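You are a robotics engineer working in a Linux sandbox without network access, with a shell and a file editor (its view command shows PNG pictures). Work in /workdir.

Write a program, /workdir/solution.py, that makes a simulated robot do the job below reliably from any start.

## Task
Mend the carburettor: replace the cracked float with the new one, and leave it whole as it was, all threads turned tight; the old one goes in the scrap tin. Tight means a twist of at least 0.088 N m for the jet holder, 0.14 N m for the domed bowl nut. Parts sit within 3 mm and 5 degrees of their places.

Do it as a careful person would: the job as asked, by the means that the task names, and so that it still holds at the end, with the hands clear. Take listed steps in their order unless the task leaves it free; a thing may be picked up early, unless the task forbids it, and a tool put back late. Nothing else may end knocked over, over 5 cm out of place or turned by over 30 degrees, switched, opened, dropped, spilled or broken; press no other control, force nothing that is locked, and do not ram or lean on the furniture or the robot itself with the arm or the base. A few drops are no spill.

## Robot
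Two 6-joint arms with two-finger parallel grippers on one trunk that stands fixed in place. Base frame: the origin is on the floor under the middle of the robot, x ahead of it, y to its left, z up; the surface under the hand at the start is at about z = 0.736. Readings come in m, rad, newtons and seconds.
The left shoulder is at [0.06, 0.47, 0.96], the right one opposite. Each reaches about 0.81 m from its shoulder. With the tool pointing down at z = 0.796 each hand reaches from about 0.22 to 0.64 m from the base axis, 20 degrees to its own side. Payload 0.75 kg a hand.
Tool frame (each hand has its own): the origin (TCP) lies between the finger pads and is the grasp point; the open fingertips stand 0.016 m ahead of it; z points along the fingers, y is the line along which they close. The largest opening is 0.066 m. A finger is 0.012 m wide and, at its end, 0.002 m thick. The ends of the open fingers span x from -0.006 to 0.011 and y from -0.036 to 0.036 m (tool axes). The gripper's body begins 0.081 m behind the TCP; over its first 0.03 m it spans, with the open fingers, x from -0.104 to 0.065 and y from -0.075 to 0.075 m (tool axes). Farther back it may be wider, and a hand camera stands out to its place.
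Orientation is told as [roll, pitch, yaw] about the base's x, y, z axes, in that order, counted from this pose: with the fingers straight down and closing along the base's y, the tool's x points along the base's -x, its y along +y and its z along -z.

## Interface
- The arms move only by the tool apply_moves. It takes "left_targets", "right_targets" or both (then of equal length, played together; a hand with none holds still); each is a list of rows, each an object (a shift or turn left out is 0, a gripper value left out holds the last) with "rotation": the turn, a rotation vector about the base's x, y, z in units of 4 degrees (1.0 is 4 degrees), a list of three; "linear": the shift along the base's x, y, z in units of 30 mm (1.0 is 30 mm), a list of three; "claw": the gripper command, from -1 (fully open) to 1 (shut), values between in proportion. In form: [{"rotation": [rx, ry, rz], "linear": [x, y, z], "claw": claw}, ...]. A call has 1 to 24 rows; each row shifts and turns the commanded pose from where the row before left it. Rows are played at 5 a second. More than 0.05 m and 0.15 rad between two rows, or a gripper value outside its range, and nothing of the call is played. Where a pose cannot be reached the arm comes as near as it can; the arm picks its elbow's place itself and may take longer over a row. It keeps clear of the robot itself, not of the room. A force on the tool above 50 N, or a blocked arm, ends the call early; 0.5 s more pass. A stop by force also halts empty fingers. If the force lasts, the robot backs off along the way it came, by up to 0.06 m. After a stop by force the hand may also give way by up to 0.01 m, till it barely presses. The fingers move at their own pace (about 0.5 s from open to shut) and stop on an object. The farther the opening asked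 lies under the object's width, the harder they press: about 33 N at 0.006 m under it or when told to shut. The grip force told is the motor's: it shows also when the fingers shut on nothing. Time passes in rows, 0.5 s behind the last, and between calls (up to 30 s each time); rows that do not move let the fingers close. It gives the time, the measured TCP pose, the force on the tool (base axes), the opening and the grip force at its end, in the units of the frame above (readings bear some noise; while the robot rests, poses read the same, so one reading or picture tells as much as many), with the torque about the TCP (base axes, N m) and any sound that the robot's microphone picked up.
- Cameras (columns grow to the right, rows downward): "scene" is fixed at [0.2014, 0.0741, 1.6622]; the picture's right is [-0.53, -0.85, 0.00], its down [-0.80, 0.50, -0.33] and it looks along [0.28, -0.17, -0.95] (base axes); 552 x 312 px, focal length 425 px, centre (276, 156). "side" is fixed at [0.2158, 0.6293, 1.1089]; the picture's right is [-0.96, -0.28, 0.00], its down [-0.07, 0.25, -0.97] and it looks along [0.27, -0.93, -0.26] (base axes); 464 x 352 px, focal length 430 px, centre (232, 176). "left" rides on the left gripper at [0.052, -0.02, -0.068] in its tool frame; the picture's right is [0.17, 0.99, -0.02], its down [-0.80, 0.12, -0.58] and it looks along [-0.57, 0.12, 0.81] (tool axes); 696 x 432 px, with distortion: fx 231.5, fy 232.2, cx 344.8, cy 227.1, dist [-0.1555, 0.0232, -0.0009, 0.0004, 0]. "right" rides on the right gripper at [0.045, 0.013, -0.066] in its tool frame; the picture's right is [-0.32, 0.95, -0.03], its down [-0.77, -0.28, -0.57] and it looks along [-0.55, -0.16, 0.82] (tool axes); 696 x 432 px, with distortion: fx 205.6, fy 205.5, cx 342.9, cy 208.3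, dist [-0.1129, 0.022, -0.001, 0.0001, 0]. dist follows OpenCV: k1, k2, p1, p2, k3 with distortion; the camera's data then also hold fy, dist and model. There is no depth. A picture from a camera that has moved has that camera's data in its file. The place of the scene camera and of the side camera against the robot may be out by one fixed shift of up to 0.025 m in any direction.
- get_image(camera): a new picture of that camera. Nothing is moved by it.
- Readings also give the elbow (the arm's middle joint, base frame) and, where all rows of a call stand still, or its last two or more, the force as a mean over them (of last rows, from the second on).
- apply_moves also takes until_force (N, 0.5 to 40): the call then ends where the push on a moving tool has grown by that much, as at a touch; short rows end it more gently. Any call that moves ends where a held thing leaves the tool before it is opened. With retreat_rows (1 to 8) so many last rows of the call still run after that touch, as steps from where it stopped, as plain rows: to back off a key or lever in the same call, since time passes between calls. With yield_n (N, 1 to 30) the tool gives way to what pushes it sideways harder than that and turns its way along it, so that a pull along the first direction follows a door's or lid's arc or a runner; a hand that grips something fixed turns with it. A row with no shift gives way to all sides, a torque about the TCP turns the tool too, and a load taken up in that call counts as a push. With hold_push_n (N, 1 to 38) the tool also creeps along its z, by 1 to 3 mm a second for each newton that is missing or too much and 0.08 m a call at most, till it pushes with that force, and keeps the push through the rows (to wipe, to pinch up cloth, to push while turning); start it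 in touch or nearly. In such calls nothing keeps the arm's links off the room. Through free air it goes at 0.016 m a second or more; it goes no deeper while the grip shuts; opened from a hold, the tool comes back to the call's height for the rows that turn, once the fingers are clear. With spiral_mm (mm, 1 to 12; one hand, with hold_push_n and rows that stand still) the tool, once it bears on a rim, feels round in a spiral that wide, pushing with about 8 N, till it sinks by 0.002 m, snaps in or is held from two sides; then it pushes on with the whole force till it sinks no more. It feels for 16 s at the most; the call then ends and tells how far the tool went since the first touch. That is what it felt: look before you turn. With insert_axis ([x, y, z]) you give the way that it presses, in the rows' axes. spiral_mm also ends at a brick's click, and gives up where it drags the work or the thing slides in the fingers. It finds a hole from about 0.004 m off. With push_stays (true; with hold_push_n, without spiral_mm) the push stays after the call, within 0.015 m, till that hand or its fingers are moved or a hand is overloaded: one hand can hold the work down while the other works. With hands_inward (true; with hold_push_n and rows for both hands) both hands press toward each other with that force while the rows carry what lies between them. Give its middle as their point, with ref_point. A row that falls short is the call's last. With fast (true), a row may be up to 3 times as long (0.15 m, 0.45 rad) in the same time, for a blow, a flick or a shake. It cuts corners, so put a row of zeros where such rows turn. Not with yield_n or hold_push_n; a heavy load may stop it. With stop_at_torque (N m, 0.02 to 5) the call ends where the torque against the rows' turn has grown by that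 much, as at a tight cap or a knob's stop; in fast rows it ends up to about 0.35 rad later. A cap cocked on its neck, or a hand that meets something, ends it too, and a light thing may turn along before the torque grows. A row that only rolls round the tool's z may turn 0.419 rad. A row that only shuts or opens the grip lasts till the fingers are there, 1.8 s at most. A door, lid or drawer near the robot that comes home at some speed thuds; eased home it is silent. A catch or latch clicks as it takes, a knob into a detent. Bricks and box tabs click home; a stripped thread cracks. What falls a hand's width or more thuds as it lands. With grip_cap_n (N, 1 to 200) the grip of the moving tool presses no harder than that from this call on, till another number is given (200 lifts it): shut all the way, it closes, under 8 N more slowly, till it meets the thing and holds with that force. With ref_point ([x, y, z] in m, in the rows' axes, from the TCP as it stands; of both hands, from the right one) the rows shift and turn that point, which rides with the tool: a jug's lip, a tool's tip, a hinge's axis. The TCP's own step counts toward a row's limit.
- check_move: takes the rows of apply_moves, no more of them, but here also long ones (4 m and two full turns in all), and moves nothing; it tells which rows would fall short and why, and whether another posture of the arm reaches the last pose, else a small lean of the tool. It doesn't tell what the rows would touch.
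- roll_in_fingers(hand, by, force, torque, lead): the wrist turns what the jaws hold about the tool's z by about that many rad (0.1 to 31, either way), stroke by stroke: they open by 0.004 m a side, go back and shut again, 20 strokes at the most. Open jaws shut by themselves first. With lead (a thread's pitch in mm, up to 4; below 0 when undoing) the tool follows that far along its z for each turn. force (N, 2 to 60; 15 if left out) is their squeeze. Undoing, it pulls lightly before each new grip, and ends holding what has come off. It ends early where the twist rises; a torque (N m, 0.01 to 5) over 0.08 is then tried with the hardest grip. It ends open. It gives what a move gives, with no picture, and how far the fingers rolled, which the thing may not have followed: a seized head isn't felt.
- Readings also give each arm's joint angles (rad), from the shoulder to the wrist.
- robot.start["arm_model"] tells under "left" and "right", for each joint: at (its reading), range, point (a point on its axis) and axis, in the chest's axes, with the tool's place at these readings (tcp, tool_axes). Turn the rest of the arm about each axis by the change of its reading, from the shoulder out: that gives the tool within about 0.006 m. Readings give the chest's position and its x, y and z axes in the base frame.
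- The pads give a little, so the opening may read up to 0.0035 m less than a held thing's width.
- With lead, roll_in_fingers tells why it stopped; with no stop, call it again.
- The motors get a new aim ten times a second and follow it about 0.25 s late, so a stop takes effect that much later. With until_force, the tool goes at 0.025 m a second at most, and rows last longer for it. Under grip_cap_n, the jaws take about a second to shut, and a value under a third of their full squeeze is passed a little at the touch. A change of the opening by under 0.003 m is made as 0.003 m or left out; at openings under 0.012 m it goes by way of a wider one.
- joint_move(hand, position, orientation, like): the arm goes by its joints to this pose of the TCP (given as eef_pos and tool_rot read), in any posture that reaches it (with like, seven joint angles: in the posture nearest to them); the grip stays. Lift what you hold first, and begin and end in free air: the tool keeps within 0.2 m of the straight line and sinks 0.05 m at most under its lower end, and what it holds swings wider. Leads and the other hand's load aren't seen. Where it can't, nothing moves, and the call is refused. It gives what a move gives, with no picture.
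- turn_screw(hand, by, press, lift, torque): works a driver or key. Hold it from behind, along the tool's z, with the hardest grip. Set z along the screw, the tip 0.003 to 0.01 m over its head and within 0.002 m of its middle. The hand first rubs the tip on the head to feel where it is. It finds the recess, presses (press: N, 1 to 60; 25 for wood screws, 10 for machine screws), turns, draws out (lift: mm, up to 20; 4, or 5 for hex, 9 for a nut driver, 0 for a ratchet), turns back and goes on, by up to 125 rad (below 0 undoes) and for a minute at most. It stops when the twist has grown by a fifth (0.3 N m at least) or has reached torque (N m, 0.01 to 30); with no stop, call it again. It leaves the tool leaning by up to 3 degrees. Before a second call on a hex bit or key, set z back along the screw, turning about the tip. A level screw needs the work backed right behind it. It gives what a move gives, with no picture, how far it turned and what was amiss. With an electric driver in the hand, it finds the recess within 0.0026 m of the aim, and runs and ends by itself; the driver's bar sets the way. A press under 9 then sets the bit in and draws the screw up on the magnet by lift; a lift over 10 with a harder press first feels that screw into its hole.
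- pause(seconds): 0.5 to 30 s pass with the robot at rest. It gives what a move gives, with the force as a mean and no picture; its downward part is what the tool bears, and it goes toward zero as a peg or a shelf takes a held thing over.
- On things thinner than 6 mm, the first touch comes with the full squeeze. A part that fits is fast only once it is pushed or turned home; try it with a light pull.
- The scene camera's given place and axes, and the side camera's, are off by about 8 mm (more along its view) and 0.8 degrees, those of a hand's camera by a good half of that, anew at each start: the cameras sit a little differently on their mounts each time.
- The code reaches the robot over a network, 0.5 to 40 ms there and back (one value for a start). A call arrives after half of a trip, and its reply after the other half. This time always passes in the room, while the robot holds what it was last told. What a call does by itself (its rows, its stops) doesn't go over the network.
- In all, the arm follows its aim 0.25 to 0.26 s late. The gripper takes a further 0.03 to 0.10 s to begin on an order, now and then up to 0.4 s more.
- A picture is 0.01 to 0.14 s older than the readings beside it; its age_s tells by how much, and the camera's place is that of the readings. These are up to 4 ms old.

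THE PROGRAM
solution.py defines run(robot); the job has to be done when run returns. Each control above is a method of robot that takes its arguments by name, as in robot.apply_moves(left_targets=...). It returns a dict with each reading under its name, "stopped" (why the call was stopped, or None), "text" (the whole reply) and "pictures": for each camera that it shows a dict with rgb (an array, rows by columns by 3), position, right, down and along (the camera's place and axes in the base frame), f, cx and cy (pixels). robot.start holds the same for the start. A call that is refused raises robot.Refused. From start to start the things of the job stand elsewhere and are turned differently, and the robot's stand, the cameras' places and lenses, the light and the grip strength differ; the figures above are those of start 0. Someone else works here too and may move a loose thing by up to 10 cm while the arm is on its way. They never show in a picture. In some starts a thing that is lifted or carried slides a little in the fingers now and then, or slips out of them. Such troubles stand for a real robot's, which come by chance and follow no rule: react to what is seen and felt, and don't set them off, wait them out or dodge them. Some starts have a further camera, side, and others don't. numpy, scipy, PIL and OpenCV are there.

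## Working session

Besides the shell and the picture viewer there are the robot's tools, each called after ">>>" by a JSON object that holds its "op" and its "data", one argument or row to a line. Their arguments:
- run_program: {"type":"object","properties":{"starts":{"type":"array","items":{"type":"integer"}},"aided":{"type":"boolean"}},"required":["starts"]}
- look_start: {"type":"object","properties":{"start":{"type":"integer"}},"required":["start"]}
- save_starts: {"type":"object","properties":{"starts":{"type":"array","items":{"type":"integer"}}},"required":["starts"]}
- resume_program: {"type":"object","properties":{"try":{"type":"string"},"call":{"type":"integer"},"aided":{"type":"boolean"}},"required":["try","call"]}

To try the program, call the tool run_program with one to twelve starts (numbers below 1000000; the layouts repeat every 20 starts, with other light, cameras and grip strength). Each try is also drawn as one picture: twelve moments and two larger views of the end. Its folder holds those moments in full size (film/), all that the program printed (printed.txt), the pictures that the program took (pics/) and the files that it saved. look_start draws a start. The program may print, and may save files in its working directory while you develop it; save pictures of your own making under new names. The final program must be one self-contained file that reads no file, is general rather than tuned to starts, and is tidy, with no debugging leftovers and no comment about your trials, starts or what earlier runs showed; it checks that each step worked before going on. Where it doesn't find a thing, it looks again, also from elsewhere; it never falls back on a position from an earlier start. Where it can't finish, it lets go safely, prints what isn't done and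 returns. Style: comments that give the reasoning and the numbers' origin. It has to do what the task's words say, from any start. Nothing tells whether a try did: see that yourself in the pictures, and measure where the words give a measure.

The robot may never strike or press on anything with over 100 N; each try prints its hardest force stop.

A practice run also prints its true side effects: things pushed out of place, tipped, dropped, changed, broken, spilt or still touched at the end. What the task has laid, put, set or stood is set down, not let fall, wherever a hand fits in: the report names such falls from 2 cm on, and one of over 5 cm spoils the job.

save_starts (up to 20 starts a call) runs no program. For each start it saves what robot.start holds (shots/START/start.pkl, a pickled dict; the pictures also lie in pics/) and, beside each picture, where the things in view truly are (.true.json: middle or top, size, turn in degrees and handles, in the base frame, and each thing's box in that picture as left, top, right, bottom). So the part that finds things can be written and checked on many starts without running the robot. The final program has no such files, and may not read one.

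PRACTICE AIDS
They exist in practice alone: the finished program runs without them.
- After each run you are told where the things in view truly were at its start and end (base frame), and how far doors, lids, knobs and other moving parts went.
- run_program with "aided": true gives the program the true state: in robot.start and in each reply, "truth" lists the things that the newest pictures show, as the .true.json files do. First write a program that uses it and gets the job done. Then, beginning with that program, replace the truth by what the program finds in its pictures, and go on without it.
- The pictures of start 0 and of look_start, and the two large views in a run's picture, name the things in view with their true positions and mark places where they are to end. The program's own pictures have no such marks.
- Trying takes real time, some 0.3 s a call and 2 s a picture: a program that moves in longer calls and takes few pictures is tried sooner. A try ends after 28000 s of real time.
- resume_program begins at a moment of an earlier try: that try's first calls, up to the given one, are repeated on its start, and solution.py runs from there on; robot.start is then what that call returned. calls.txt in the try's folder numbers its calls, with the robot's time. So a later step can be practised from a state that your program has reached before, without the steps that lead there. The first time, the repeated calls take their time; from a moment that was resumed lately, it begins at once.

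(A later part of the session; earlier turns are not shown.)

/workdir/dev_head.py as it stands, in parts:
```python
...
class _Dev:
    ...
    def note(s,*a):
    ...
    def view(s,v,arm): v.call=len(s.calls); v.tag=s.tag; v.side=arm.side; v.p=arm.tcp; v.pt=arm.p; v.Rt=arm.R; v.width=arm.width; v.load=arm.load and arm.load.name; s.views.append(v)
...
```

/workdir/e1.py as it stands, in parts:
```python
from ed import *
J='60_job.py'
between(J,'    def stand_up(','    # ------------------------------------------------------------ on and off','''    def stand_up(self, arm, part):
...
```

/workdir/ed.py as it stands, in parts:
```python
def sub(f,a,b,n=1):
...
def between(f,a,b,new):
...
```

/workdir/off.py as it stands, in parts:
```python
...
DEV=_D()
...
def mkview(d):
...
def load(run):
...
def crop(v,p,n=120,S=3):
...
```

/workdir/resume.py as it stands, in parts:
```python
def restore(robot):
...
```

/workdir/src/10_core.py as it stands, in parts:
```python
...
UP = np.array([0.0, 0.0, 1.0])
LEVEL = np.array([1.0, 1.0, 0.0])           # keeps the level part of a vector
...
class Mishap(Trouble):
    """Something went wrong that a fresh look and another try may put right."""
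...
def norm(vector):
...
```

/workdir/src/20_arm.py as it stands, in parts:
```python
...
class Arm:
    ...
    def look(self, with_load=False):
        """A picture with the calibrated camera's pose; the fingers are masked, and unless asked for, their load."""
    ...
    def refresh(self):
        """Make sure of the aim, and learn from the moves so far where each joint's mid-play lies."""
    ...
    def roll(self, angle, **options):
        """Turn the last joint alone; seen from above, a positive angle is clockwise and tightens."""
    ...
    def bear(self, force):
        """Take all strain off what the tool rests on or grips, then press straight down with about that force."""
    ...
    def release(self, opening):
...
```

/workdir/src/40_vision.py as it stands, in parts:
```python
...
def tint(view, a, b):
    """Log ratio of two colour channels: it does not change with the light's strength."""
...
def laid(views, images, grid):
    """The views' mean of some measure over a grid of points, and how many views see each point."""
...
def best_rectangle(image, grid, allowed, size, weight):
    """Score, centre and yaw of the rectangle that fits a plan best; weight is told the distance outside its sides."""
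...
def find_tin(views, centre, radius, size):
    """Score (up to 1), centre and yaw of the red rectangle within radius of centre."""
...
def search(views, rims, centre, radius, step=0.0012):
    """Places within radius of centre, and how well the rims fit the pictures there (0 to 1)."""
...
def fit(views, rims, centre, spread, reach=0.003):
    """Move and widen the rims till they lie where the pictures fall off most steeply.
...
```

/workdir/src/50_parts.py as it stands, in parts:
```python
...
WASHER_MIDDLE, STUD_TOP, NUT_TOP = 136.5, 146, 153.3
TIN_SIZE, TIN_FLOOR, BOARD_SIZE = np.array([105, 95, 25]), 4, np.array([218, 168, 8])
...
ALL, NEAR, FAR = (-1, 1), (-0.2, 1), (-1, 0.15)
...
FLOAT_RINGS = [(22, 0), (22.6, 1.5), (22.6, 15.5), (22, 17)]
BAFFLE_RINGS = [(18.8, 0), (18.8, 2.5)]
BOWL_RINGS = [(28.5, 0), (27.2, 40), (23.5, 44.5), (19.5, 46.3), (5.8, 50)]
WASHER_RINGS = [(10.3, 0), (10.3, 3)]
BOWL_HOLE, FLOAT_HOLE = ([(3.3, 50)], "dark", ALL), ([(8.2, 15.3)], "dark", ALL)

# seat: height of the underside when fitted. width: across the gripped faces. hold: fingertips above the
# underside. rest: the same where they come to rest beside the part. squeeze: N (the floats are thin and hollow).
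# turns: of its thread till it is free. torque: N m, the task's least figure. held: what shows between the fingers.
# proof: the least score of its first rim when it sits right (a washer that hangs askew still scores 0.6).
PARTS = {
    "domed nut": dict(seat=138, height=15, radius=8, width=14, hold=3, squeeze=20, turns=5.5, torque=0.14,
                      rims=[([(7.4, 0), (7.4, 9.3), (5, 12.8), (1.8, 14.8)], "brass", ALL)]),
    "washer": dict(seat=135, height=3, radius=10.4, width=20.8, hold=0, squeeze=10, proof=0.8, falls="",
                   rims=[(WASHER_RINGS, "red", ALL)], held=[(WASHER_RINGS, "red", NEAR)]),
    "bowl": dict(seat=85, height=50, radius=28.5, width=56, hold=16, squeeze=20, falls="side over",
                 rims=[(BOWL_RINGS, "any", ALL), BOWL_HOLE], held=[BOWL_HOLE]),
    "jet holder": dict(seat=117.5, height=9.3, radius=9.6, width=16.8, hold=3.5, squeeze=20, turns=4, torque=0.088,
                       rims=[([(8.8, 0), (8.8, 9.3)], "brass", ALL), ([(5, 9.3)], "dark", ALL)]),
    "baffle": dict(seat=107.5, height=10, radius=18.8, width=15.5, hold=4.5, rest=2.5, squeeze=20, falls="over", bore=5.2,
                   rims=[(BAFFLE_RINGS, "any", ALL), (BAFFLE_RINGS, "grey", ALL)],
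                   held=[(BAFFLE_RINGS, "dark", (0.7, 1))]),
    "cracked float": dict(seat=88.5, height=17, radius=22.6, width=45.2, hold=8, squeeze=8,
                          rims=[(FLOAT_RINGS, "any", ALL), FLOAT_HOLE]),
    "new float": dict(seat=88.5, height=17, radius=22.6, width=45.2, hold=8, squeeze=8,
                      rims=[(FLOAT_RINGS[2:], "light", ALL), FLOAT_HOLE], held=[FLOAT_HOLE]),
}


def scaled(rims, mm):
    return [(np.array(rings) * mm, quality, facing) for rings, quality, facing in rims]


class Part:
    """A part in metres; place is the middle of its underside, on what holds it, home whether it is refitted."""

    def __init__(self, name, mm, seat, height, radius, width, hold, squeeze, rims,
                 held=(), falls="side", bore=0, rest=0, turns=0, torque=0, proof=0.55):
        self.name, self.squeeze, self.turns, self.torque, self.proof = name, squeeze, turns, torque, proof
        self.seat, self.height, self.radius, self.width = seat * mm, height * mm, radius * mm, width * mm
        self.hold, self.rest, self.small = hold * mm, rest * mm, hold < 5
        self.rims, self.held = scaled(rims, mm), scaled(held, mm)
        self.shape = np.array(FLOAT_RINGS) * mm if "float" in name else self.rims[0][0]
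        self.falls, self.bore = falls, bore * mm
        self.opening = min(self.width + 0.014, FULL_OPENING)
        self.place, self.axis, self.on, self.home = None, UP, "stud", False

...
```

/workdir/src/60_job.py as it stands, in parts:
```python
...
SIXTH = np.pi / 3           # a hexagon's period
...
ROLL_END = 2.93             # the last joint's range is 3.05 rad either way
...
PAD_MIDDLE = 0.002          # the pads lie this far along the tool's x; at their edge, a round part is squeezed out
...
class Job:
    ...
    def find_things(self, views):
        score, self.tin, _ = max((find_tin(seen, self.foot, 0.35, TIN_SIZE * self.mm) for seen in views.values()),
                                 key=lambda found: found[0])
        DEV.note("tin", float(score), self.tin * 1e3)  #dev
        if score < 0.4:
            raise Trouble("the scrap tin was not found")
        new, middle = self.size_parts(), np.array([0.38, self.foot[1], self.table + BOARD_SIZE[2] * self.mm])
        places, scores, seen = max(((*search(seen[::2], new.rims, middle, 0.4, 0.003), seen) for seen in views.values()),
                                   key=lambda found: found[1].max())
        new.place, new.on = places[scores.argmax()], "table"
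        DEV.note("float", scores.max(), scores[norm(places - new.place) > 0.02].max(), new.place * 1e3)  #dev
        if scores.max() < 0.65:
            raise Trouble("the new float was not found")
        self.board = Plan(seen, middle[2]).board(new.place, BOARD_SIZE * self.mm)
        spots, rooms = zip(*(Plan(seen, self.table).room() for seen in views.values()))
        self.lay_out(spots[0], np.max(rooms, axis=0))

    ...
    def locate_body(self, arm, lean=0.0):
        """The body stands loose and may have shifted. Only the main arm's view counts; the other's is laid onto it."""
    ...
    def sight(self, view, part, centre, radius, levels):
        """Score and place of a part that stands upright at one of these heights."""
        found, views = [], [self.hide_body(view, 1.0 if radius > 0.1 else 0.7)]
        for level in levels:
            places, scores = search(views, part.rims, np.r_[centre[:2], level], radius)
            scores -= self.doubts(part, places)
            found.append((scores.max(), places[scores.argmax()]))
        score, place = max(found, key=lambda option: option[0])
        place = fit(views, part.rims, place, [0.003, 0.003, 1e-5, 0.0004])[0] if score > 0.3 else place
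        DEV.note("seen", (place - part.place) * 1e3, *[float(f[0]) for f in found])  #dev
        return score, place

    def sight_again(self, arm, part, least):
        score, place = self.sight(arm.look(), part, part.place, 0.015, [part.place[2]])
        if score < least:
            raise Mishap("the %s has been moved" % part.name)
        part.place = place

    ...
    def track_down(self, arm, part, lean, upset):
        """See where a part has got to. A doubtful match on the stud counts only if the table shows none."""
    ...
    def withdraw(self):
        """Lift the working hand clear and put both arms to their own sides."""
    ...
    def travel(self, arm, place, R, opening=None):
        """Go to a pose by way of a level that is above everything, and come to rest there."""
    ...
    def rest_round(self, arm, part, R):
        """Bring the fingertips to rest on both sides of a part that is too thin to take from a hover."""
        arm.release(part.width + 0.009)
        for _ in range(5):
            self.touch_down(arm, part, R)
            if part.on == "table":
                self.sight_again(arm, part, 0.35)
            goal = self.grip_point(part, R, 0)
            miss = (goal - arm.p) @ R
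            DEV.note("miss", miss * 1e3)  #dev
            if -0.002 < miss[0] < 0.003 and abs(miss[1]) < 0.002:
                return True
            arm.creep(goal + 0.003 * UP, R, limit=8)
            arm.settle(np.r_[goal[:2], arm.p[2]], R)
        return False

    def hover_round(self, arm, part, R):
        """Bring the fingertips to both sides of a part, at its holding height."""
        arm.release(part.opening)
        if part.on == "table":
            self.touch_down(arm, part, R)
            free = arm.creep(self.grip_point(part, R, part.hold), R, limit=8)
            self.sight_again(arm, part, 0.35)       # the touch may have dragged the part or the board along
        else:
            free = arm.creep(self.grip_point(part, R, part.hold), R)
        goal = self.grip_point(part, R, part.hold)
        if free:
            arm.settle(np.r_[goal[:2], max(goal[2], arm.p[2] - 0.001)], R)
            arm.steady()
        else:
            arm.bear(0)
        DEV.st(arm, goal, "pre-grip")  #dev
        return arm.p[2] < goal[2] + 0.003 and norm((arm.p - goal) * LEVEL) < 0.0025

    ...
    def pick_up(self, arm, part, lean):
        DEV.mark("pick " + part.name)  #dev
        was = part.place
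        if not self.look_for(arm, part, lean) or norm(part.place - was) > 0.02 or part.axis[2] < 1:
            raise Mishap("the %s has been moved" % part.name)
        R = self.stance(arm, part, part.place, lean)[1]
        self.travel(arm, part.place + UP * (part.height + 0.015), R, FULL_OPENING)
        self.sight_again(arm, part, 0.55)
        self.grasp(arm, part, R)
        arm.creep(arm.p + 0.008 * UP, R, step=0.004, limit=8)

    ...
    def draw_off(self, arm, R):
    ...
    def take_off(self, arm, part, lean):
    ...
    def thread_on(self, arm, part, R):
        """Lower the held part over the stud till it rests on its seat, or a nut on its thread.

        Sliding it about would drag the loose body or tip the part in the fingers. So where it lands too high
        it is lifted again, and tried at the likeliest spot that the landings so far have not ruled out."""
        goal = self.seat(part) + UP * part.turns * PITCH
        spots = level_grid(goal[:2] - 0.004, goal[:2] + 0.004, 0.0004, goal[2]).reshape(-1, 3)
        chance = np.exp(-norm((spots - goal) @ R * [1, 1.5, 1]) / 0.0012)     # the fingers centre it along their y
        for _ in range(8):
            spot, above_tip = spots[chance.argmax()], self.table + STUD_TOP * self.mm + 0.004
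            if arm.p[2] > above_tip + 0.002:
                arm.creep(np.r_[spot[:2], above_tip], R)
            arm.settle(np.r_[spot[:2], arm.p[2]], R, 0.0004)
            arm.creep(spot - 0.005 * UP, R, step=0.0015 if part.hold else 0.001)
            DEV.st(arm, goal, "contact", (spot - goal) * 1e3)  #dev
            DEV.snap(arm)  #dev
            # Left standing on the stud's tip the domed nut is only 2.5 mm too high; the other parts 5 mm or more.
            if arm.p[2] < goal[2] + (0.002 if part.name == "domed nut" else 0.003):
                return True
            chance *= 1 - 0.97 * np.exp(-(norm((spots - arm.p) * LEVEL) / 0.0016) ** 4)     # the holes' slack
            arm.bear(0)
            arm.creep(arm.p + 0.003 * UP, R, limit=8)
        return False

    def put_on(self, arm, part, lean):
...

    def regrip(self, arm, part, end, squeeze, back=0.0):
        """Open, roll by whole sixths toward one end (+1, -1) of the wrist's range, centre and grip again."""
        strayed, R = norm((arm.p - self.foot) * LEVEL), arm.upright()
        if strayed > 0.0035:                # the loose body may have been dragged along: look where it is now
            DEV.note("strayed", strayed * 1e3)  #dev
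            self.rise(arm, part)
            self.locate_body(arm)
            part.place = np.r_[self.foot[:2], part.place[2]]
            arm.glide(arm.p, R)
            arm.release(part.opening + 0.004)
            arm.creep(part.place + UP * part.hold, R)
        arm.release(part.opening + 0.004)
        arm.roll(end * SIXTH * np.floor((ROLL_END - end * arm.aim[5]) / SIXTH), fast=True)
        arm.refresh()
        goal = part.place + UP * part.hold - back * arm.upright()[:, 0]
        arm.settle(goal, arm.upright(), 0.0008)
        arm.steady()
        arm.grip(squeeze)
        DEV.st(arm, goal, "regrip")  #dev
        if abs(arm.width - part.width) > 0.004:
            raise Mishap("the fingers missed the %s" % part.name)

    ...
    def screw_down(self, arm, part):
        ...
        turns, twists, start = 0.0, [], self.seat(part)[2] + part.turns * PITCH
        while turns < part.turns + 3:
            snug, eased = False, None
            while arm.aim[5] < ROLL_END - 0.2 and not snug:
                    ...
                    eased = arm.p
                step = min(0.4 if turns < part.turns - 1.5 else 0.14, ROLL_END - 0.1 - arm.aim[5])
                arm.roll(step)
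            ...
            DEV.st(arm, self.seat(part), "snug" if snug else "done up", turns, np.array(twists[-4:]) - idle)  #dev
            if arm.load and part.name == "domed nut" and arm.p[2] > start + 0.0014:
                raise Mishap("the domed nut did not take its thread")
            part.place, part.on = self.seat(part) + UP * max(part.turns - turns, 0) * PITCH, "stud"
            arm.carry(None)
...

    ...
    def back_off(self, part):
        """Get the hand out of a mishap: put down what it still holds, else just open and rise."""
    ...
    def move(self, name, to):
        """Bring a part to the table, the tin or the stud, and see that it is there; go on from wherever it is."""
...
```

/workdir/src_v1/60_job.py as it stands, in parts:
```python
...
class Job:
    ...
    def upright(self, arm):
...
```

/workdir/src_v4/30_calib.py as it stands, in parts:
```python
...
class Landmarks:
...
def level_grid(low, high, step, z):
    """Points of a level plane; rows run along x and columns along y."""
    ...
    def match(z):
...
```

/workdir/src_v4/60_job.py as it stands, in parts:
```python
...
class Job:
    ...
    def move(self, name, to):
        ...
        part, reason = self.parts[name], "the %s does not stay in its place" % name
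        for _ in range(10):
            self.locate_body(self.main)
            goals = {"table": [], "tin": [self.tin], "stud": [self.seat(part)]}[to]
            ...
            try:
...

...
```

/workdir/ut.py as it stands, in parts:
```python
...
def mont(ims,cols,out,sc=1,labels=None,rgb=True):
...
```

```bash
cd /workdir && cat > t_t2.py <<'E'
from off import *
d=load('029_start217'); V=[v for v in d['views'] if v.call<=56 and v.side=='left']; tin=np.array([.3354,.2832,.7488])
red=[tint(v,0,1) for v in V]; print(np.percentile(np.hstack([r[~v.hidden][::20] for r,v in zip(red,V)]),[10,25,50,65,80,90]))
g=level_grid(tin[:2]-.03,tin[:2]+.03,.002,tin[2]+.012); print(np.percentile(laid(V,red,g)[0],[10,50,90]))
mont([v.rgb for v in V[1::3]]+[(r+0.2)*200 for r in red[1::3]],4,'o.png',0.55)
E
python3 t_t2.py; grep -E " tin " runs/029_start217/notes.txt;  grep -h -E "^ *[0-9]+ tin " runs/02[459]_*/notes.txt | awk '{print $3}' | sort | head -12 | tr '\n' ' '; echo; grep -h "in tin" runs/02[459]_*/notes.txt | awk '{print $4}' | sort | head -12 | tr '\n' ' '
```

```text
[-0.07 -0.03  0.14  0.16  0.17  0.19]
[0.33 0.37 0.47]
  69 tin 0.3271 [335.42 283.2  748.77]
  69 RESURVEY the scrap tin was not found
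 138 tin 0.3074 [336.8  282.59 749.65]
 138 RESURVEY the scrap tin was not found
 207 tin 0.4269 [337.57 282.87 748.65]
1218 tin 0.5877 [-2.  0.  0.]
1268 in tin 0.5169 [0. 0. 0.]
0.148 0.2223 0.2947 0.3074 0.3271 0.3788 0.4266 0.4269 0.5097 0.5877 0.6025 0.6136 
0.2217 0.4215 0.4478 0.4722 0.5131 0.5169 0.5287 0.5361 0.5437 0.5784 0.6006 0.602 
```

View /workdir/o.png

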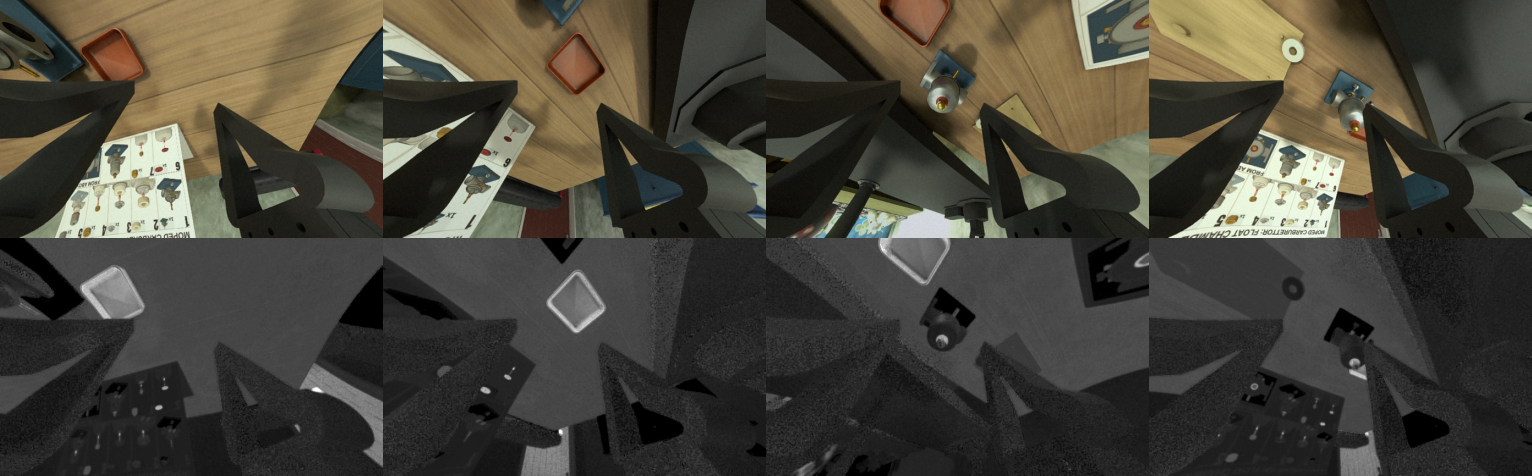

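```bash
cd /workdir && cp -r src src_v5 && python3 - <<'E'
from ed import *
between('40_vision.py','    # Most of a picture is wood, and the tin','class Plan:','''    wood = np.percentile(np.hstack([red[~view.hidden][::20] for red, view in zip(redness, views)]), 65)
    grid, found = level_grid(centre[:2] - radius - 0.08, centre[:2] + radius + 0.08, 0.002, centre[2]), []
    # Most of a picture is wood. The tin's tint is 0.4 above the wood's, or half of that where it glares.
    for margin in (0.1, 0.2):
        images = [np.clip(2 * (red - np.float32(wood)) / margin - 2, -1, 1) for red in redness]
        # Under the tin, the pictures are red both at the foot's and at the rim's height.
        red = np.minimum(laid(views, images, grid)[0], laid(views, images, grid + UP * size[2])[0])
        found.append(best_rectangle(red, grid, norm(grid - centre) <= radius, size,
                                    lambda beyond: np.where(beyond < 0, 1.0, -0.5 * (beyond < 0.01))))
    DEV.tins(found)  #dev
    return max(found, key=lambda option: option[0])


''')
E
cat ed.py; sed -n '/^def find_tin/,/^class Plan/p' src/40_vision.py | tail -8; cat > t_t3.py <<'E'
import off; from off import *
import re
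rows=[]
class X(off._D):
    def tins(s,f): s.f=f
off.DEV=X()
for f in sorted(glob.glob('runs/02[49]_*/notes.txt')):
    d=pickle.load(open(f[:-9]+'log.pkl','rb')); J=d['data']['cp0']['job']
    def mk(v):
        v=mkview(v); v.rgb=cv2.imdecode(v.png,1); v.hidden=cv2.imdecode(v.hid,0)>0; return v
    s=f[5:-10]; cp=False
    for l in open(f):
        cp|=' CP ' in l
        m=re.match(r'\s*(\d+) (in tin|tin) (\S+) \[(.*)\]',l)
        if m and cp:
            v=[mk(v) for v in d['views'] if v['call']<=int(m.group(1))and v['call']>int(m.group(1))-3][-1:]
            if not v: continue
            find_tin(v,J['tin'],0.13,TIN_SIZE*J['mm']); F=off.DEV.f
            s+=' | %s %.2f %.2f d%.0f'%(m.group(2),F[0][0],F[1][0],norm(F[0][1]-F[1][1])*1e3)
    print(s)
E
python3 t_t3.py
```

```text
def sub(f,a,b,n=1):
    s=open('/workdir/src/'+f).read(); assert s.count(a)==n,(a,s.count(a)); open('/workdir/src/'+f,'w').write(s.replace(a,b))
def between(f,a,b,new):
    s=open('/workdir/src/'+f).read(); assert s.count(a)==1,a; i=s.index(a); j=s.index(b,i+1) if b else len(s); open('/workdir/src/'+f,'w').write(s[:i]+new+s[j:])
        red = np.minimum(laid(views, images, grid)[0], laid(views, images, grid + UP * size[2])[0])
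        found.append(best_rectangle(red, grid, norm(grid - centre) <= radius, size,
                                    lambda beyond: np.where(beyond < 0, 1.0, -0.5 * (beyond < 0.01))))
    DEV.tins(found)  #dev
    return max(found, key=lambda option: option[0])


class Plan:
024_start100 | tin 0.69 0.67 d0 | in tin 0.58 0.53 d0
024_start101 | tin 0.65 0.64 d2 | in tin 0.65 0.60 d2
024_start102 | tin 0.79 0.79 d2 | in tin 0.77 0.76 d0
024_start104 | tin 0.67 0.30 d2 | tin 0.61 0.43 d2 | in tin 0.61 0.23 d2 | tin 0.63 0.61 d2 | in tin 0.70 0.58 d0
024_start106 | tin 0.53 0.51 d6 | in tin 0.52 0.47 d2
024_start107 | tin 0.72 0.71 d0 | in tin 0.76 0.74 d0
024_start109 | tin 0.81 0.77 d0 | in tin 0.59 0.54 d0
024_start110 | tin 0.87 0.82 d3 | in tin 0.68 0.63 d0
024_start112 | tin 0.72 0.67 d0 | in tin 0.49 0.45 d2
024_start113 | tin 0.91 0.90 d2
024_start117 | tin 0.23 0.22 d0 | tin 0.17 0.15 d0 | tin 0.39 0.38 d0 | in tin 0.74 0.72 d2
024_start119 | tin 0.91 0.89 d2 | in tin 0.72 0.69 d0
029_start200 | tin 0.69 0.67 d2 | in tin 0.56 0.51 d0
029_start201 | tin 0.91 0.89 d0 | in tin 0.69 0.67 d2
029_start203 | tin 0.73 0.70 d2 | in tin 0.71 0.63 d0
029_start205 | tin 0.91 0.89 d0 | in tin 0.74 0.71 d0
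029_start208 | tin 0.68 0.66 d0 | in tin 0.71 0.70 d0
029_start209 | tin 0.65 0.64 d6 | in tin 0.60 0.54 d0
029_start211 | tin 0.86 0.86 d2 | in tin 0.75 0.73 d0
029_start214 | tin 0.74 0.71 d3 | in tin 0.67 0.63 d2
029_start216 | tin 0.94 0.90 d0 | in tin 0.73 0.68 d0
029_start217 | tin 0.69 0.59 d2 | in tin 0.74 0.52 d2
029_start218 | tin 0.82 0.80 d0 | in tin 0.74 0.72 d0
```

```bash
cd /workdir && cat resume.py x_drag.py; sed -i "s/^'bowl':.*/'bowl':[(BOWL_RINGS,'any',ALL),BOWL_HOLE,(BOWL_RINGS[1:],'grey',ALL),(BOWL_RINGS[1:],'any',ALL),(BOWL_RINGS[1:],'light',ALL)],/" t_r3.py; python3 t_r3.py bowl | grep -E "\(1,|, 1|\([0-9],\)"; grep "CP" runs/029_start200/notes.txt runs/029_start201/notes.txt runs/029_start218/notes.txt runs/029_start214/notes.txt | awk '{printf "%s:%s ",$(NF),$(NF-2)} END{print ""}' | sed 's/runs.029_start...\/notes.txt://g'
```

```text
def restore(robot):
    S=_pk.loads(_b64.b64decode(STATE)); robot.start={**S['start'],**robot.start,'pictures':S['start']['pictures']}
    job=Job(robot); job.__dict__.update(S['job']); r=robot.pause(seconds=.5)
    job.parts={}
    for k,d in S['parts'].items():
        p=job.parts[k]=Part(k,job.mm,**PARTS[k]); p.__dict__.update({x:y for x,y in d.items() if x in('place','on','home')})
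    for a,(d,o) in zip(job.arms,S['arms']): a.__dict__.update(d); a.kin.move(o); a.take(r)
    job.main,job.working=job.arms[S['main']],job.arms[S['working']]
    DEV.keep('start0',S['start']); return job,S['n']
def run(robot):
    job,n0=restore(robot)
    for n,step in enumerate(STEPS):
        if n0<=n<globals().get('UPTO',99): DEV.checkpoint(job,n); job.move(*step)
    job.withdraw(); DEV.note('DONE')
TN={'domed nut':'domed bowl nut','jet holder':'jet holder','baffle':'baffle plate','bowl':'float bowl','new float':'float','washer':'washer','cracked float':'cracked float'}
def tr(robot,name):
    T=[o for o in robot.get_image(camera='right').get('truth',[]) if 'centre' in o and o['name'].endswith(TN[name])]
    DEV.note('TRUTH',name,*[(o['centre'],o['yaw'],o['tilt']) for o in T]); return T[0] if T else None
def knock(job,robot,name,heading):
    """practice only: lay an upright part on its side (the baffle falls on its hub)"""
    arm,part=job.main,job.parts[name]; job.look_for(arm,part,0.0); tr(robot,name)
    any_way=np.radians(np.arange(0,360,30))+heading; DEV.mark('knock '+name)
    R=job.slant(arm,part,part.place,any_way,-UP,-UP)[1]; middle=part.place+UP*part.height*(.7 if name=='baffle' else .5); goal=middle+R@[-.003,0,.004]
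    job.travel(arm,goal+UP*(part.radius+.02),R,part.opening)
    if not arm.creep(goal,R): arm.bear(0)
    arm.grip(part.squeeze); DEV.st(arm,goal,'gripped',R[2,0]); part.place,axis=middle,UP@arm.R; arm.carry(part); DEV.snap(arm)
    cost,R,spot=min(((*job.slant(arm,part,s,any_way[::4],axis,-UP),s) for s in job.free_spots(arm,part)[7::20]),key=lambda w:round(w[0],1))
    job.travel(arm,spot+UP*(part.radius+.025),R); arm.creep(spot-.01*UP,R); DEV.st(arm,spot,'down',R[2,0],arm.R@axis); arm.bear(0); DEV.snap(arm)
    part.place=np.r_[arm.p[:2],spot[2]]; arm.release(FULL_OPENING); arm.creep(arm.p+UP*2*part.radius,R,step=.004,limit=8)


MOST_LEAN=np.radians(46)
def run(robot):
    job,n0=restore(robot); arm=job.main; part=job.parts['baffle']; any_way=np.radians(np.arange(0,360,30))
    for k,cap in enumerate((8,4,2)):
        for j in range(3):
            if part.axis[2]<1: break
            knock(job,robot,'baffle',3.0+j); job.track_down(arm,part,0.0,True)
        DEV.mark('drag baffle')
        R=job.slant(arm,part,part.place,any_way,-UP,part.axis)[1]; middle=part.place+UP*.0088; goal=middle+R@[-.003,0,.004]
        job.travel(arm,goal+UP*.03,R,.054)
        if not arm.creep(goal,R): arm.bear(0)
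        arm.grip(10); DEV.st(arm,goal,'gripped',R[2,0]); part.place,axis=middle,part.axis@arm.R; arm.carry(part)
        cost,R,spot=min(((*job.slant(arm,part,s,any_way,axis,UP),s) for s in job.free_spots(arm,part)[::20]),key=lambda w:round(w[0],1))
        job.travel(arm,spot+UP*.04,R); arm.creep(spot-.01*UP,R); DEV.st(arm,spot,'down',cap); arm.bear(3); arm.grip(cap); arm.carry(None); DEV.snap(arm)
        back=-unit(arm.R@axis*LEVEL)
        for i in range(4):
            for _ in range(3): arm.nudge(.0025*back-.0002*UP,R)
            DEV.st(arm,spot,'drag',arm.squeeze); DEV.snap(arm)
        part.place=np.r_[arm.p[:2],spot[2]]; arm.release(FULL_OPENING); arm.creep(arm.p+UP*.03,R,step=.004,limit=8); job.track_down(arm,part,0.0,True)
    job.withdraw(); DEV.note('DONE')
bowl (0,) true [0.44 0.46 0.46 0.47 0.47] far false [0.5  0.48 0.44 0.42 0.38] near false [0.63 0.62 0.55 0.55]
bowl (1,) true [1. 1. 1. 1. 1.] far false [1. 1. 1. 1. 1.] near false [0.97 0.92 0.87 0.86]
bowl (2,) true [0.55 0.56 0.59 0.61 0.61] far false [0.47 0.44 0.42 0.41 0.41] near false [0.67 0.62 0.6  0.56]
bowl (3,) true [0.46 0.55 0.56 0.58 0.6 ] far false [0.68 0.65 0.58 0.53 0.51] near false [0.64 0.61 0.61 0.6 ]
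bowl (4,) true [0.33 0.34 0.35 0.36 0.36] far false [0.42 0.41 0.4  0.38 0.37] near false [0.59 0.51 0.48 0.48]
bowl (0, 1) true [0.72 0.73 0.73 0.73 0.74] far false [0.66 0.59 0.52 0.5  0.49] near false [0.51 0.5  0.48 0.46]
bowl (1, 2) true [0.78 0.78 0.79 0.8  0.8 ] far false [0.51 0.51 0.5  0.5  0.5 ] near false [0.51 0.5  0.45 0.44]
bowl (1, 3) true [0.73 0.77 0.78 0.79 0.8 ] far false [0.77 0.64 0.56 0.54 0.53] near false [0.53 0.51 0.5  0.47]
bowl (1, 4) true [0.59 0.6  0.61 0.64 0.64] far false [0.57 0.52 0.51 0.51 0.51] near false [0.49 0.46 0.44 0.42]
bowl (0, 1, 2) true [0.66 0.68 0.68 0.69 0.69] far false [0.45 0.38 0.38 0.34 0.34] near false [0.38 0.38 0.33 0.32]
bowl (0, 1, 3) true [0.64 0.66 0.67 0.67 0.69] far false [0.63 0.53 0.43 0.4  0.4 ] near false [0.41 0.39 0.38 0.38]
bowl (0, 1, 4) true [0.57 0.58 0.6  0.6  0.6 ] far false [0.43 0.41 0.38 0.37 0.35] near false [0.39 0.37 0.34 0.33]
bowl (1, 2, 3) true [0.68 0.7  0.72 0.73 0.74] far false [0.52 0.42 0.41 0.39 0.38] near false [0.42 0.41 0.38 0.37]
bowl (1, 2, 4) true [0.6  0.6  0.64 0.64 0.65] far false [0.37 0.37 0.36 0.36 0.34] near false [0.4  0.37 0.36 0.34]
bowl (1, 3, 4) true [0.58 0.58 0.6  0.6  0.64] far false [0.5  0.44 0.42 0.37 0.37] near false [0.39 0.39 0.37 0.37]
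0:153 1:412 2:778 3:931 4:1153 5:1294 6:1499 7:1706 8:1880 9:2224 10:2484 11:2630 0:155 1:410 2:771 3:930 4:1151 5:1289 6:1481 7:1686 8:1891 9:2307 10:2578 11:2692 0:158 1:411 2:530 3:673 4:899 5:1029 6:1225 7:1455 8:2265 9:2798 10:3047 11:3157 0:147 1:349 2:479 3:621 4:798 5:920 6:1077 7:1378 8:1524 9:1949 10:3517 11:3649 
```

```bash
cd /workdir && python3 - <<'E'
from ed import *
P='50_parts.py'; J='60_job.py'
between(P,'WASHER_RINGS = [','def scaled','''WASHER_RINGS = [(10.3, 0), (10.3, 3)]
NUT_RINGS, JET_RINGS = [(7.4, 0), (7.4, 9.3), (5, 12.8), (1.8, 14.8)], [(8.8, 0), (8.8, 9.3)]
BOWL_HOLE, FLOAT_HOLE = ([(3.3, 50)], "dark", ALL), ([(8.2, 15.3)], "dark", ALL)

# seat: height of the underside when fitted. width: across the gripped faces. squeeze: N (the floats are thin).
# hold: the gripping fingertips' height above the underside. rest: the same where they touch down beside the part
#   (on the baffle's plate; wide open, the lower of the two tips touches a millimetre early).
# turns: of its thread till it is free. torque: N m, the task's least figure.
# rims: what its place is measured by. marks: what tells it from wood, shadows and the other parts, if not the rims.
# held: what shows between the fingers. proof: the least score of its first rim when it sits right on the stud
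#   (a washer that hangs askew still scores 0.6).
# falls: how it may lie other than upright. bore: radius of a hole that shows whichever way up it lies.
PARTS = {
    "domed nut": dict(seat=138, height=15, radius=8, width=14, hold=3, squeeze=20, turns=5.5, torque=0.14,
                      rims=[(NUT_RINGS, "brass", ALL)], marks=[(NUT_RINGS, "brass", ALL), (NUT_RINGS, "any", ALL)]),
    "washer": dict(seat=135, height=3, radius=10.4, width=20.8, hold=0, squeeze=10, proof=0.8, falls="",
                   rims=[(WASHER_RINGS, "red", ALL)], held=[(WASHER_RINGS, "red", NEAR)]),
    "bowl": dict(seat=85, height=50, radius=28.5, width=56, hold=16, rest=1, squeeze=20, falls="side over",
                 rims=[(BOWL_RINGS, "any", ALL), BOWL_HOLE], marks=[(BOWL_RINGS[1:], "grey", ALL), BOWL_HOLE],
                 held=[BOWL_HOLE]),
    "jet holder": dict(seat=117.5, height=9.3, radius=9.6, width=16.8, hold=3.5, squeeze=20, turns=4, torque=0.088,
                       rims=[(JET_RINGS, "brass", ALL)],
                       marks=[(JET_RINGS, "brass", ALL), (JET_RINGS, "any", ALL), ([(5, 9.3)], "any", ALL)]),
    "baffle": dict(seat=107.5, height=10, radius=18.8, width=15.5, hold=4.5, rest=2.5, squeeze=20, falls="over",
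                   rims=[(BAFFLE_RINGS, "any", ALL), (BAFFLE_RINGS, "grey", ALL)], bore=5.2,
                   marks=[(BAFFLE_RINGS, "grey", ALL), ([(5.2, 10)], "any", ALL)],
                   held=[(BAFFLE_RINGS, "dark", (0.7, 1))]),
    "cracked float": dict(seat=88.5, height=17, radius=22.6, width=45.2, hold=8, rest=1, squeeze=8,
                          rims=[(FLOAT_RINGS, "any", ALL), FLOAT_HOLE]),
    "new float": dict(seat=88.5, height=17, radius=22.6, width=45.2, hold=8, rest=1, squeeze=8,
                      rims=[(FLOAT_RINGS[2:], "light", ALL), FLOAT_HOLE], held=[FLOAT_HOLE]),
}


''')
sub(P,'held=(), falls="side"','marks=(), held=(), falls="side"')
sub(P,'self.rims, self.held = scaled(rims, mm), scaled(held, mm)','self.rims, self.marks, self.held = scaled(rims, mm), scaled(marks or rims, mm), scaled(held, mm)')
sub(J,'search(views, part.rims, np.r_[centre[:2], level], radius)','search(views, part.marks, np.r_[centre[:2], level], radius)')
sub(J,'def sight_again(self, arm, part, least):','def sight_again(self, arm, part):')
sub(J,'if score < least:','if score < 0.4:')
sub(J,'self.sight_again(arm, part, 0.35)       #','self.sight_again(arm, part)             #')
sub(J,'self.sight_again(arm, part, 0.35)','self.sight_again(arm, part)')
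sub(J,'self.sight_again(arm, part, 0.55)','self.sight_again(arm, part)')
between(J,'    def regrip(','        goal = part.place + UP * part.hold - back','''    def regrip(self, arm, part, end, squeeze, back=0.0):
        """Open, roll by whole sixths toward one end (+1, -1) of the wrist's range, centre and grip again."""
        arm.release(part.opening + 0.004)
        views, angle = [], end * SIXTH * np.floor((ROLL_END - end * arm.aim[5]) / SIXTH)
        for step in (angle - end * np.pi, end * np.pi):
            arm.roll(step, fast=True, rest=2)
            views.append(arm.look())
        # A stroke off centre drags the loose body along. From opposite sides, an error in height cancels.
        places, scores = search(views, part.rims, part.place, 0.01)
        if scores.max() > 0.4:
            seen, share = fit(views, part.rims, places[scores.argmax()], [0.002, 0.002, 0.002, 0.0004], 0.002)
            DEV.note("nut at", (seen - part.place) * 1e3, scores.max(), share)  #dev
            self.foot, part.place = np.r_[seen[:2], self.table], np.r_[seen[:2], part.place[2]]
        arm.refresh()
''')
between(J,'            snug, eased = False, None','                step = min(0.4','''            arm.bear(5 if arm.load else 3)
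            snug = False
            while arm.aim[5] < ROLL_END - 0.2 and not snug:
''')
sub(J,'''            if arm.load and part.name == "domed nut" and arm.p[2] > start + 0.0014:
                raise Mishap("the domed nut did not take its thread")
''','''            if arm.load and arm.p[2] > start + 0.0014 and self.draw_off(arm, arm.upright()):
                raise Mishap("the %s did not take its thread" % part.name)
''')
sub(J,'''            chance *= 1 - 0.97 * np.exp(-(norm((spots - arm.p) * LEVEL) / 0.0016) ** 4)     # the holes' slack
''','''            slack = 0.0016 if arm.p[2] > goal[2] + 0.0105 else 0.001        # the fits get closer toward the seat
            chance *= 1 - 0.97 * np.exp(-(norm((spots - arm.p) * LEVEL) / slack) ** 4)
''')
sub(J,'''        for _ in range(8):
            spot, above_tip''','''        for _ in range(10):
            spot, above_tip''')
E
cat > x_w.py <<'E'
def run(robot):
    global PAD_MIDDLE
    job,n0=restore(robot); arm=job.main; part=job.parts['washer']; att=arm.attitude
    for k in range(4):
        for spin,back in ((1.57,.002),(0,.0007),(-1.57,.001),(0,.002)):
            arm.attitude=att; job.locate_body(arm); DEV.note('TRIAL',spin,back); PAD_MIDDLE=back
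            try:
                job.travel(arm,job.foot+UP*(NUT_TOP*job.mm+.015),att(job.foot,spin))
                arm.attitude=lambda p,s=0.,l=0.:att(p,spin,l)
                job.take_off(arm,part,0.0); job.put_on(arm,part,0.0)
            except Mishap as m:
                DEV.note('MISHAP',m); arm.attitude=att; job.back_off(part)
            arm.attitude=att; job.track_down(arm,part,0.0,False)
            if part.on!='stud': PAD_MIDDLE=.002; job.move('washer','stud')
    job.withdraw(); DEV.note('DONE')
E
python3 build.py dev resume.py 029_start201:cp1 x_w.py
```

```text
1825 lines
```

>>> {"op": "resume_program", "data": {
  "try": "029_start201",
  "call": 410,
  "aided": true
}}

```text
start 201: the program ran to its end; ended at 3433 s after 2877 calls; force stops 0; side effects: carb washer on the floor; picture: runs/030_start201/film.png
truly, at the start (base frame, m): carburettor body middle [0.435, -0.051, 0.806], turned -96.0 degrees; float middle [0.373, -0.168, 0.749], turned -100.0 degrees; float bowl middle [0.435, -0.051, 0.843], turned -96.0 degrees; red fibre washer middle [0.435, -0.051, 0.87], turned -96.0 degrees; domed bowl nut middle [0.435, -0.051, 0.879], turned -96.0 degrees; scrap tin top [0.467, 0.115, 0.736], turned -73.0 degrees; carburettor parts board middle [0.401, -0.26, 0.74], turned -93.0 degrees; scrap tin middle [0.467, 0.115, 0.744], turned -73.0 degrees
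truly, at the end (base frame, m): carburettor body middle [0.429, -0.059, 0.806], turned -101.0 degrees; float middle [0.373, -0.168, 0.749], turned -100.0 degrees; float bowl middle [0.429, -0.06, 0.843], turned -108.0 degrees; red fibre washer middle [-0.12, 0.223, -0.006], turned 46.0 degrees; domed bowl nut middle [0.484, -0.438, 0.74], turned -86.0 degrees; scrap tin top [0.467, 0.115, 0.736], turned -73.0 degrees; scrap tin middle [0.467, 0.115, 0.744], turned -73.0 degrees; carburettor parts board middle [0.401, -0.26, 0.74], turned -93.0 degrees; carburettor leaflet middle [0.728, -0.104, 0.865], turned -95.0 degrees
<run_path>.Trouble: the washer is out of reach
```

```bash
cd /workdir; grep -E "TRIAL|gripped|MISHAP|drawn|contact|inspect|in hand|miss" runs/030_start201/notes.txt | sed -E 's/^ *([0-9]+) TRIAL/\n\1 TRIAL/; s/^ *[0-9]+ //; s/contact \[[^]]*\]/c/; s/ w[0-9.]+//; s/MISHAP the washer/MISHAP/; s/in hand (\[[^]]*\]).*/hand \1/' | tr '\n' ' ' | sed 's/TRIAL/\nTRIAL/g' | sed 's/  */ /g' | cut -c1-420; tail -30 runs/030_start201/notes.txt | cut -c1-170
```

```text
 18 
TRIAL 1.57 0.002 miss [-0.31 2.39 0. ] miss [-0.24 1.83 0. ] gripped [-0.2 2.4 0.1] F0 drawn True [0.5 0.4 -0.3] F-3 hand [-1.72 -0.08 -0. ] c [-0.5 1.0 -3.5] F10 inspect 0 1 189 
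TRIAL 0 0.0007 miss [0.85 0.2 0. ] gripped [0.5 1.6 -0.0] F-0 drawn True [1.0 0.1 0.0] F2 hand [-2.57 -0.1 -0.02] c [0.2 0.2 7.7] F6 c [-0.4 -0.5 6.9] F10 c [1.2 1.8 -3.1] F7 inspect 0 1 366 
TRIAL -1.57 0.001 miss [-0. -1.32 0. ] gripped [1.4 0.4 0.1] F-0 drawn False [-0.6 -0.5 -23.6] F-9 MISHAP slipped out of the fingers inspect 0 1 452 
TRIAL 0 0.002 miss [-0.34 -0.83 0. ] gripped [0.3 1.7 0.0] F1 drawn False [-1.8 -1.1 -22.5] F-9 MISHAP slipped out of the fingers inspect 0 1 542 
TRIAL 1.57 0.002 miss [-0.1 1.46 0. ] gripped [-1.0 2.8 0.6] F2 MISHAP slipped out of the fingers inspect 0 1 614 
TRIAL 0 0.0007 miss [1. 0.6 0. ] gripped [1.2 1.7 -0.2] F-0 drawn True [0.7 -0.1 2.1] F-1 hand [-2.53 -0.05 -0. ] c [0.3 0.5 3.4] F8 c [0.5 0.2 3.3] F10 c [0.1 -0.2 3.3] F10 c [-0.0 0.2 3.3] F7 c [-0.1 -0.1 3.3] F10 c [-0.1 0.1 3.3] F8 c [-0.2 -0.0 3.2] F8 c [0.0 -0.1 3.0] F8 inspect 0 1 1011 
TRIAL -1.57 0.001 miss [-0.73 -0.68 0. ] gripped [0.3 0.1 0.1] F-0 drawn True [0.2 -0.1 -0.2] F-3 hand [-1.42 -0.25 -0. ] c [1.1 1.5 5.4] F10 c [0.8 0.6 5.0] F8 c [0.3 1.1 5.0] F8 c [0.0 1.0 5.0] F8 c [1.3 -1.0 -3.4] F8 inspect 0 1 1292 
TRIAL 0 0.002 miss [0.76 0.52 0. ] gripped [1.7 1.9 -0.2] F6 drawn True [-0.5 0.4 0.4] F-3 hand [-2.34 -0.12 0. ] c [0.3 0.7 7.2] F11 c [-0.5 -0.3 7.3] F6 c [0.8 -0.1 -3.2] F12 inspect 0 1 1481 
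TRIAL 1.57 0.002 miss [ 2.35 -0.37 0. ] gripped [-3.5 2.6 -0.0] F10 drawn True [0.1 -0.1 2.8] F-1 hand [-2.21 -0.78 0.01] c [-0.3 0.5 7.3] F10 c [1.2 -0.6 7.5] F8 c [0.9 0.6 7.1] F10 c [0.4 -0.3 6.7] F12 c [-0.7 -1.3 6.7] F10 c [-0.7 -0.1 6.2] F8 c [-0.8 1.5 6.2] F12 c [0.3 -0.1 6.4] F10 c [1.9 -1.4 6.0] F10 c [-1.4 1.3 -3.3] F11 inspect 0 1 1924 
TRIAL 0 0.0007 miss [-0.83 -0.45 0. ] gripped [-0.9 0.2 0.0] F5 drawn True [1.1 0.7 0.6] F-3 hand [-2.52 -0.4 0.01] c [0.2 0.8 4.2] F8 c [-0.6 -0.1 4.3] F6 c [-0.3 -1.5 -3.4] F6 inspect 0 1 2167 
TRIAL -1.57 0.001 miss [-3.33 -0.65 0. ] miss [-2.94 -1.91 0. ] miss [-4.53 -0.84 0. ] miss [-0.09 -1.01 0. ] gripped [-1.3 3.0 0.3] F0 drawn True [-0.9 0.4 -0.0] F-2 hand [-1.31 -0.5 0. ] c [0.8 0.5 5.4] F7 c [0.5 0.2 -0.1] F11 inspect 0 0.9596 2425 
TRIAL 0 0.002 miss [ 1.22 -5.67 0. ] miss [ 0.11 -1.42 0. ] gripped [-2.1 5.7 0.1] F4 MISHAP the fingers missed the washer inspect 0 0.9073 2524 
TRIAL 1.57 0.002 miss [1.57 0.3 0. ] gripped [-4.7 4.2 -0.3] F5 MISHAP the fingers missed the washer inspect 0 0.7807 2596 
TRIAL 0 0.0007 miss [ 0.61 -4.61 0. ] miss [ 1.51 -3.93 0. ] miss [ 0.93 -3.63 0. ] miss [ 0.91 -5.94 0. ] miss [ 2.76 -3.66 0. ] MISHAP the fingers did not get round the washer inspect 0 0.1269 
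2764 MISHAP the fingers did not get round the washer
2765 released [0.0 0.0 0.0] w38.2 F-1 
2788 inspect 0 0.1269
2791 seen [ -13.8    -5.4  -136.87] 0 -0.1
2791 seen [  32.    125.6  -128.73] 0.1067 0.1114
2791 fallen 0.477 [0.47 0.07 0.73] [0. 0. 1.] upright 0.477 else 0
2799 seen [ -13.8    -5.4  -136.87] 0 -0.1
2799 seen [ 218.8   -52.   -136.87] 0.09423 0.03774
2799 fallen 0.5517 [0.46 0.07 0.73] [0. 0. 1.] upright 0.5517 else 0
2835 fallen 0.3956 [0.45 0.06 0.73] [0. 0. 1.] upright 0.3956 else 0
2845 seen [ -13.8    -5.4  -136.87] 0 -0.1
2845 seen [  19.96  129.35 -136.87] 0.4898 0.4112
2845 fallen 0.7323 [0.53 0.1  0.73] [0. 0. 1.] upright 0.7323 else 0
2857 fallen 0.4563 [0.53 0.1  0.73] [0. 0. 1.] upright 0.4563 else 0
2877 body [ 0.11 -0.32 -1.16] 1 0.9872
2877 route right 0 inf
2877 Traceback (most recent call last):
  File "solution.py", line 1823, in run
    try: _run(_Robot(robot))
         ~~~~^^^^^^^^^^^^^^^
  File "solution.py", line 1818, in run
    if part.on!='stud': PAD_MIDDLE=.002; job.move('washer','stud')
                                         ~~~~~~~~^^^^^^^^^^^^^^^^^
  File "solution.py", line 1730, in move
    arm, lean = self.route(part, [part.place] + goals)
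                ~~~~~~~~~~^^^^^^^^^^^^^^^^^^^^^^^^^^^^
  File "solution.py", line 1374, in route
    raise Trouble("the %s is out of reach" % part.name)
<run_path>.Trouble: the washer is out of reach
```

```bash
cd /workdir && grep -h -A0 '"washer": dict' runs/0{19,21,24,25}_*/solution.py | uniq -c; awk '$1>2280 && $1<2770' runs/030_start201/notes.txt | sed -E 's/ttor body/B/' | cut -c1-150; cat > t_w.py <<'E'
from off import *
d=load('030_start201'); J=d['data']['start0']
V=[v for v in d['views'] if 2300<v.call<2800][:32]
c=np.array([.434,-.056,.872])
for l in d['calls'][2300:2380]:
    if 'p' in l and l['w']<.022: c=np.r_[l['p'][:2],.874]
mont([crop(v,c,64,3) for v in V],8,'o.png',labels=[v.call for v in V])
E
python3 t_w.py
```

```text
      1     "washer": dict(seat=135, height=3, radius=10.4, width=20.8, hold=0, squeeze=10,
      1 --
      1     "washer": dict(seat=135, height=3, radius=10.4, width=20.8, hold=0, squeeze=10,
      1 --
      1     "washer": dict(seat=135, height=3, radius=10.4, width=20.8, hold=0, rest=0, squeeze=10,
      1 --
      1     "washer": dict(seat=135, height=3, radius=10.4, width=20.8, hold=0, rest=0, squeeze=10,
      1 --
      1     "washer": dict(seat=135, height=3, radius=10.4, width=20.8, hold=0, rest=0, squeeze=10,
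      1 --
      1     "washer": dict(seat=135, height=3, radius=10.4, width=20.8, hold=0, rest=0, squeeze=10,
      1 --
      1     "washer": dict(seat=135, height=3, radius=10.4, width=20.8, hold=0, rest=0, squeeze=10,
      1 --
      1     "washer": dict(seat=135, height=3, radius=10.4, width=20.8, hold=0, rest=0, squeeze=10,
      1 --
      1     "washer": dict(seat=135, height=3, radius=10.4, width=20.8, hold=0, rest=0, squeeze=10,
      1 --
      1     "washer": dict(seat=135, height=3, radius=10.4, width=20.8, hold=0, rest=0, squeeze=10,
      1 --
      1     "washer": dict(seat=135, height=3, radius=10.4, width=20.8, hold=0, rest=0, squeeze=10,
      1 --
      1     "washer": dict(seat=135, height=3, radius=10.4, width=20.8, hold=0, rest=0, squeeze=10,
      1 --
      1     "washer": dict(seat=135, height=3, radius=10.4, width=20.8, hold=0, rest=0, squeeze=10,
      1 --
      1     "washer": dict(seat=135, height=3, radius=10.4, width=20.8, hold=0, rest=0, squeeze=10,
      1 --
      1     "washer": dict(seat=135, height=3, radius=10.4, width=20.8, hold=0, rest=0, squeeze=10,
      1 --
      1     "washer": dict(seat=135, height=3, radius=10.4, width=20.8, hold=0, rest=0, squeeze=10,
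      1 --
      1     "washer": dict(seat=135, height=3, radius=10.4, width=20.8, hold=0, rest=0, squeeze=10,
      1 --
      1     "washer": dict(seat=135, height=3, radius=10.4, width=20.8, hold=0, rest=0, squeeze=10,
      1 --
      1     "washer": dict(seat=135, height=3, radius=10.4, width=20.8, hold=0, rest=0, squeeze=10,
      1 --
      1     "washer": dict(seat=135, height=3, radius=10.4, width=20.8, hold=0, rest=0, squeeze=10,
      1 --
      1     "washer": dict(seat=135, height=3, radius=10.4, width=20.8, hold=0, squeeze=10, proof=0.8,
      1 --
      1     "washer": dict(seat=135, height=3, radius=10.4, width=20.8, hold=0, squeeze=10, proof=0.8,
      1 --
      1     "washer": dict(seat=135, height=3, radius=10.4, width=20.8, hold=0, squeeze=10, proof=0.8,
      1 --
      1     "washer": dict(seat=135, height=3, radius=10.4, width=20.8, hold=0, squeeze=10, proof=0.8,
2304 touched [0.6 0.8 0.3] w30.2 F5 
2304 miss [-0.09 -1.01  0.  ]
2305 gripped [-1.3 3.0 0.3] w19.1 F0 
2306      T B [430, -59, 806] y-101 t0 re washer [429, -58, 870] y-156 t0
2323 drawn True [-0.9 0.4 -0.0] w19.1 F-2 
2324      T B [429, -59, 806] y-101 t0 re washer [428, -58, 894] y-156 t1
2324 == put washer
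2327 in hand [-1.31 -0.5   0.  ] 0.6122 [-2.93 -0.   14.27]
2328      T B [429, -59, 806] y-101 t0 re washer [427, -61, 898] y-156 t1
2354 contact [ 0. -0.  0.] [0.8 0.5 5.4] w19.1 F7 
2355      T B [429, -59, 806] y-101 t0 re washer [428, -57, 880] y-154 t18
2394 contact [-0.4 -0.   0. ] [0.5 0.2 -0.1] w19.1 F11 
2395      T B [429, -59, 806] y-101 t0 re washer [428, -58, 878] y-146 t52
2400 released [-0.3 -0.1 -0.4] w34.9 F1 
2425 inspect 0 0.9596
2425 body [-0.51  0.17 -1.06] 0.9515 1
2425 TRIAL 0 0.002
2427 == take washer
2464 touched [-3.4 4.7 2.5] w30.6 F-0 
2464 miss [ 1.22 -5.67  0.  ]
2501 touched [-1.0 1.0 -1.3] w30.6 F4 
2501 miss [ 0.11 -1.42  0.  ]
2502 gripped [-2.1 5.7 0.1] w16.6 F4 
2502 MISHAP the fingers missed the washer
2503 released [-0.2 0.0 0.2] w35.6 F-1 
2524 inspect 0 0.9073
2524 body [ 0.21 -0.1  -2.3 ] 0.9263 0.9103
2524 TRIAL 1.57 0.002
2526 == take washer
2562 touched [-1.0 1.3 -2.9] w29.9 F3 
2562 miss [1.57 0.3  0.  ]
2563 gripped [-4.7 4.2 -0.3] w13.0 F5 
2563 MISHAP the fingers missed the washer
2564 released [0.1 0.1 0.1] w34.9 F1 
2596 inspect 0 0.7807
2596 body [ 0.28  0.28 -1.73] 0.9595 0.8974
2596 TRIAL 0 0.0007
2598 == take washer
2633 touched [-3.0 3.5 1.2] w30.2 F-2 
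2633 miss [ 0.61 -4.61  0.  ]
2668 touched [-1.9 3.7 -1.1] w30.2 F1 
2668 miss [ 1.51 -3.93  0.  ]
2700 touched [-2.1 3.1 0.8] w30.2 F-2 
2700 miss [ 0.93 -3.63  0.  ]
2728 touched [-3.8 4.6 -1.0] w30.2 F1 
2728 miss [ 0.91 -5.94  0.  ]
2751 touched [-0.9 4.5 -0.5] w30.2 F-1 
2751 miss [ 2.76 -3.66  0.  ]
2764 MISHAP the fingers did not get round the washer
2765 released [0.0 0.0 0.0] w38.2 F-1 
```

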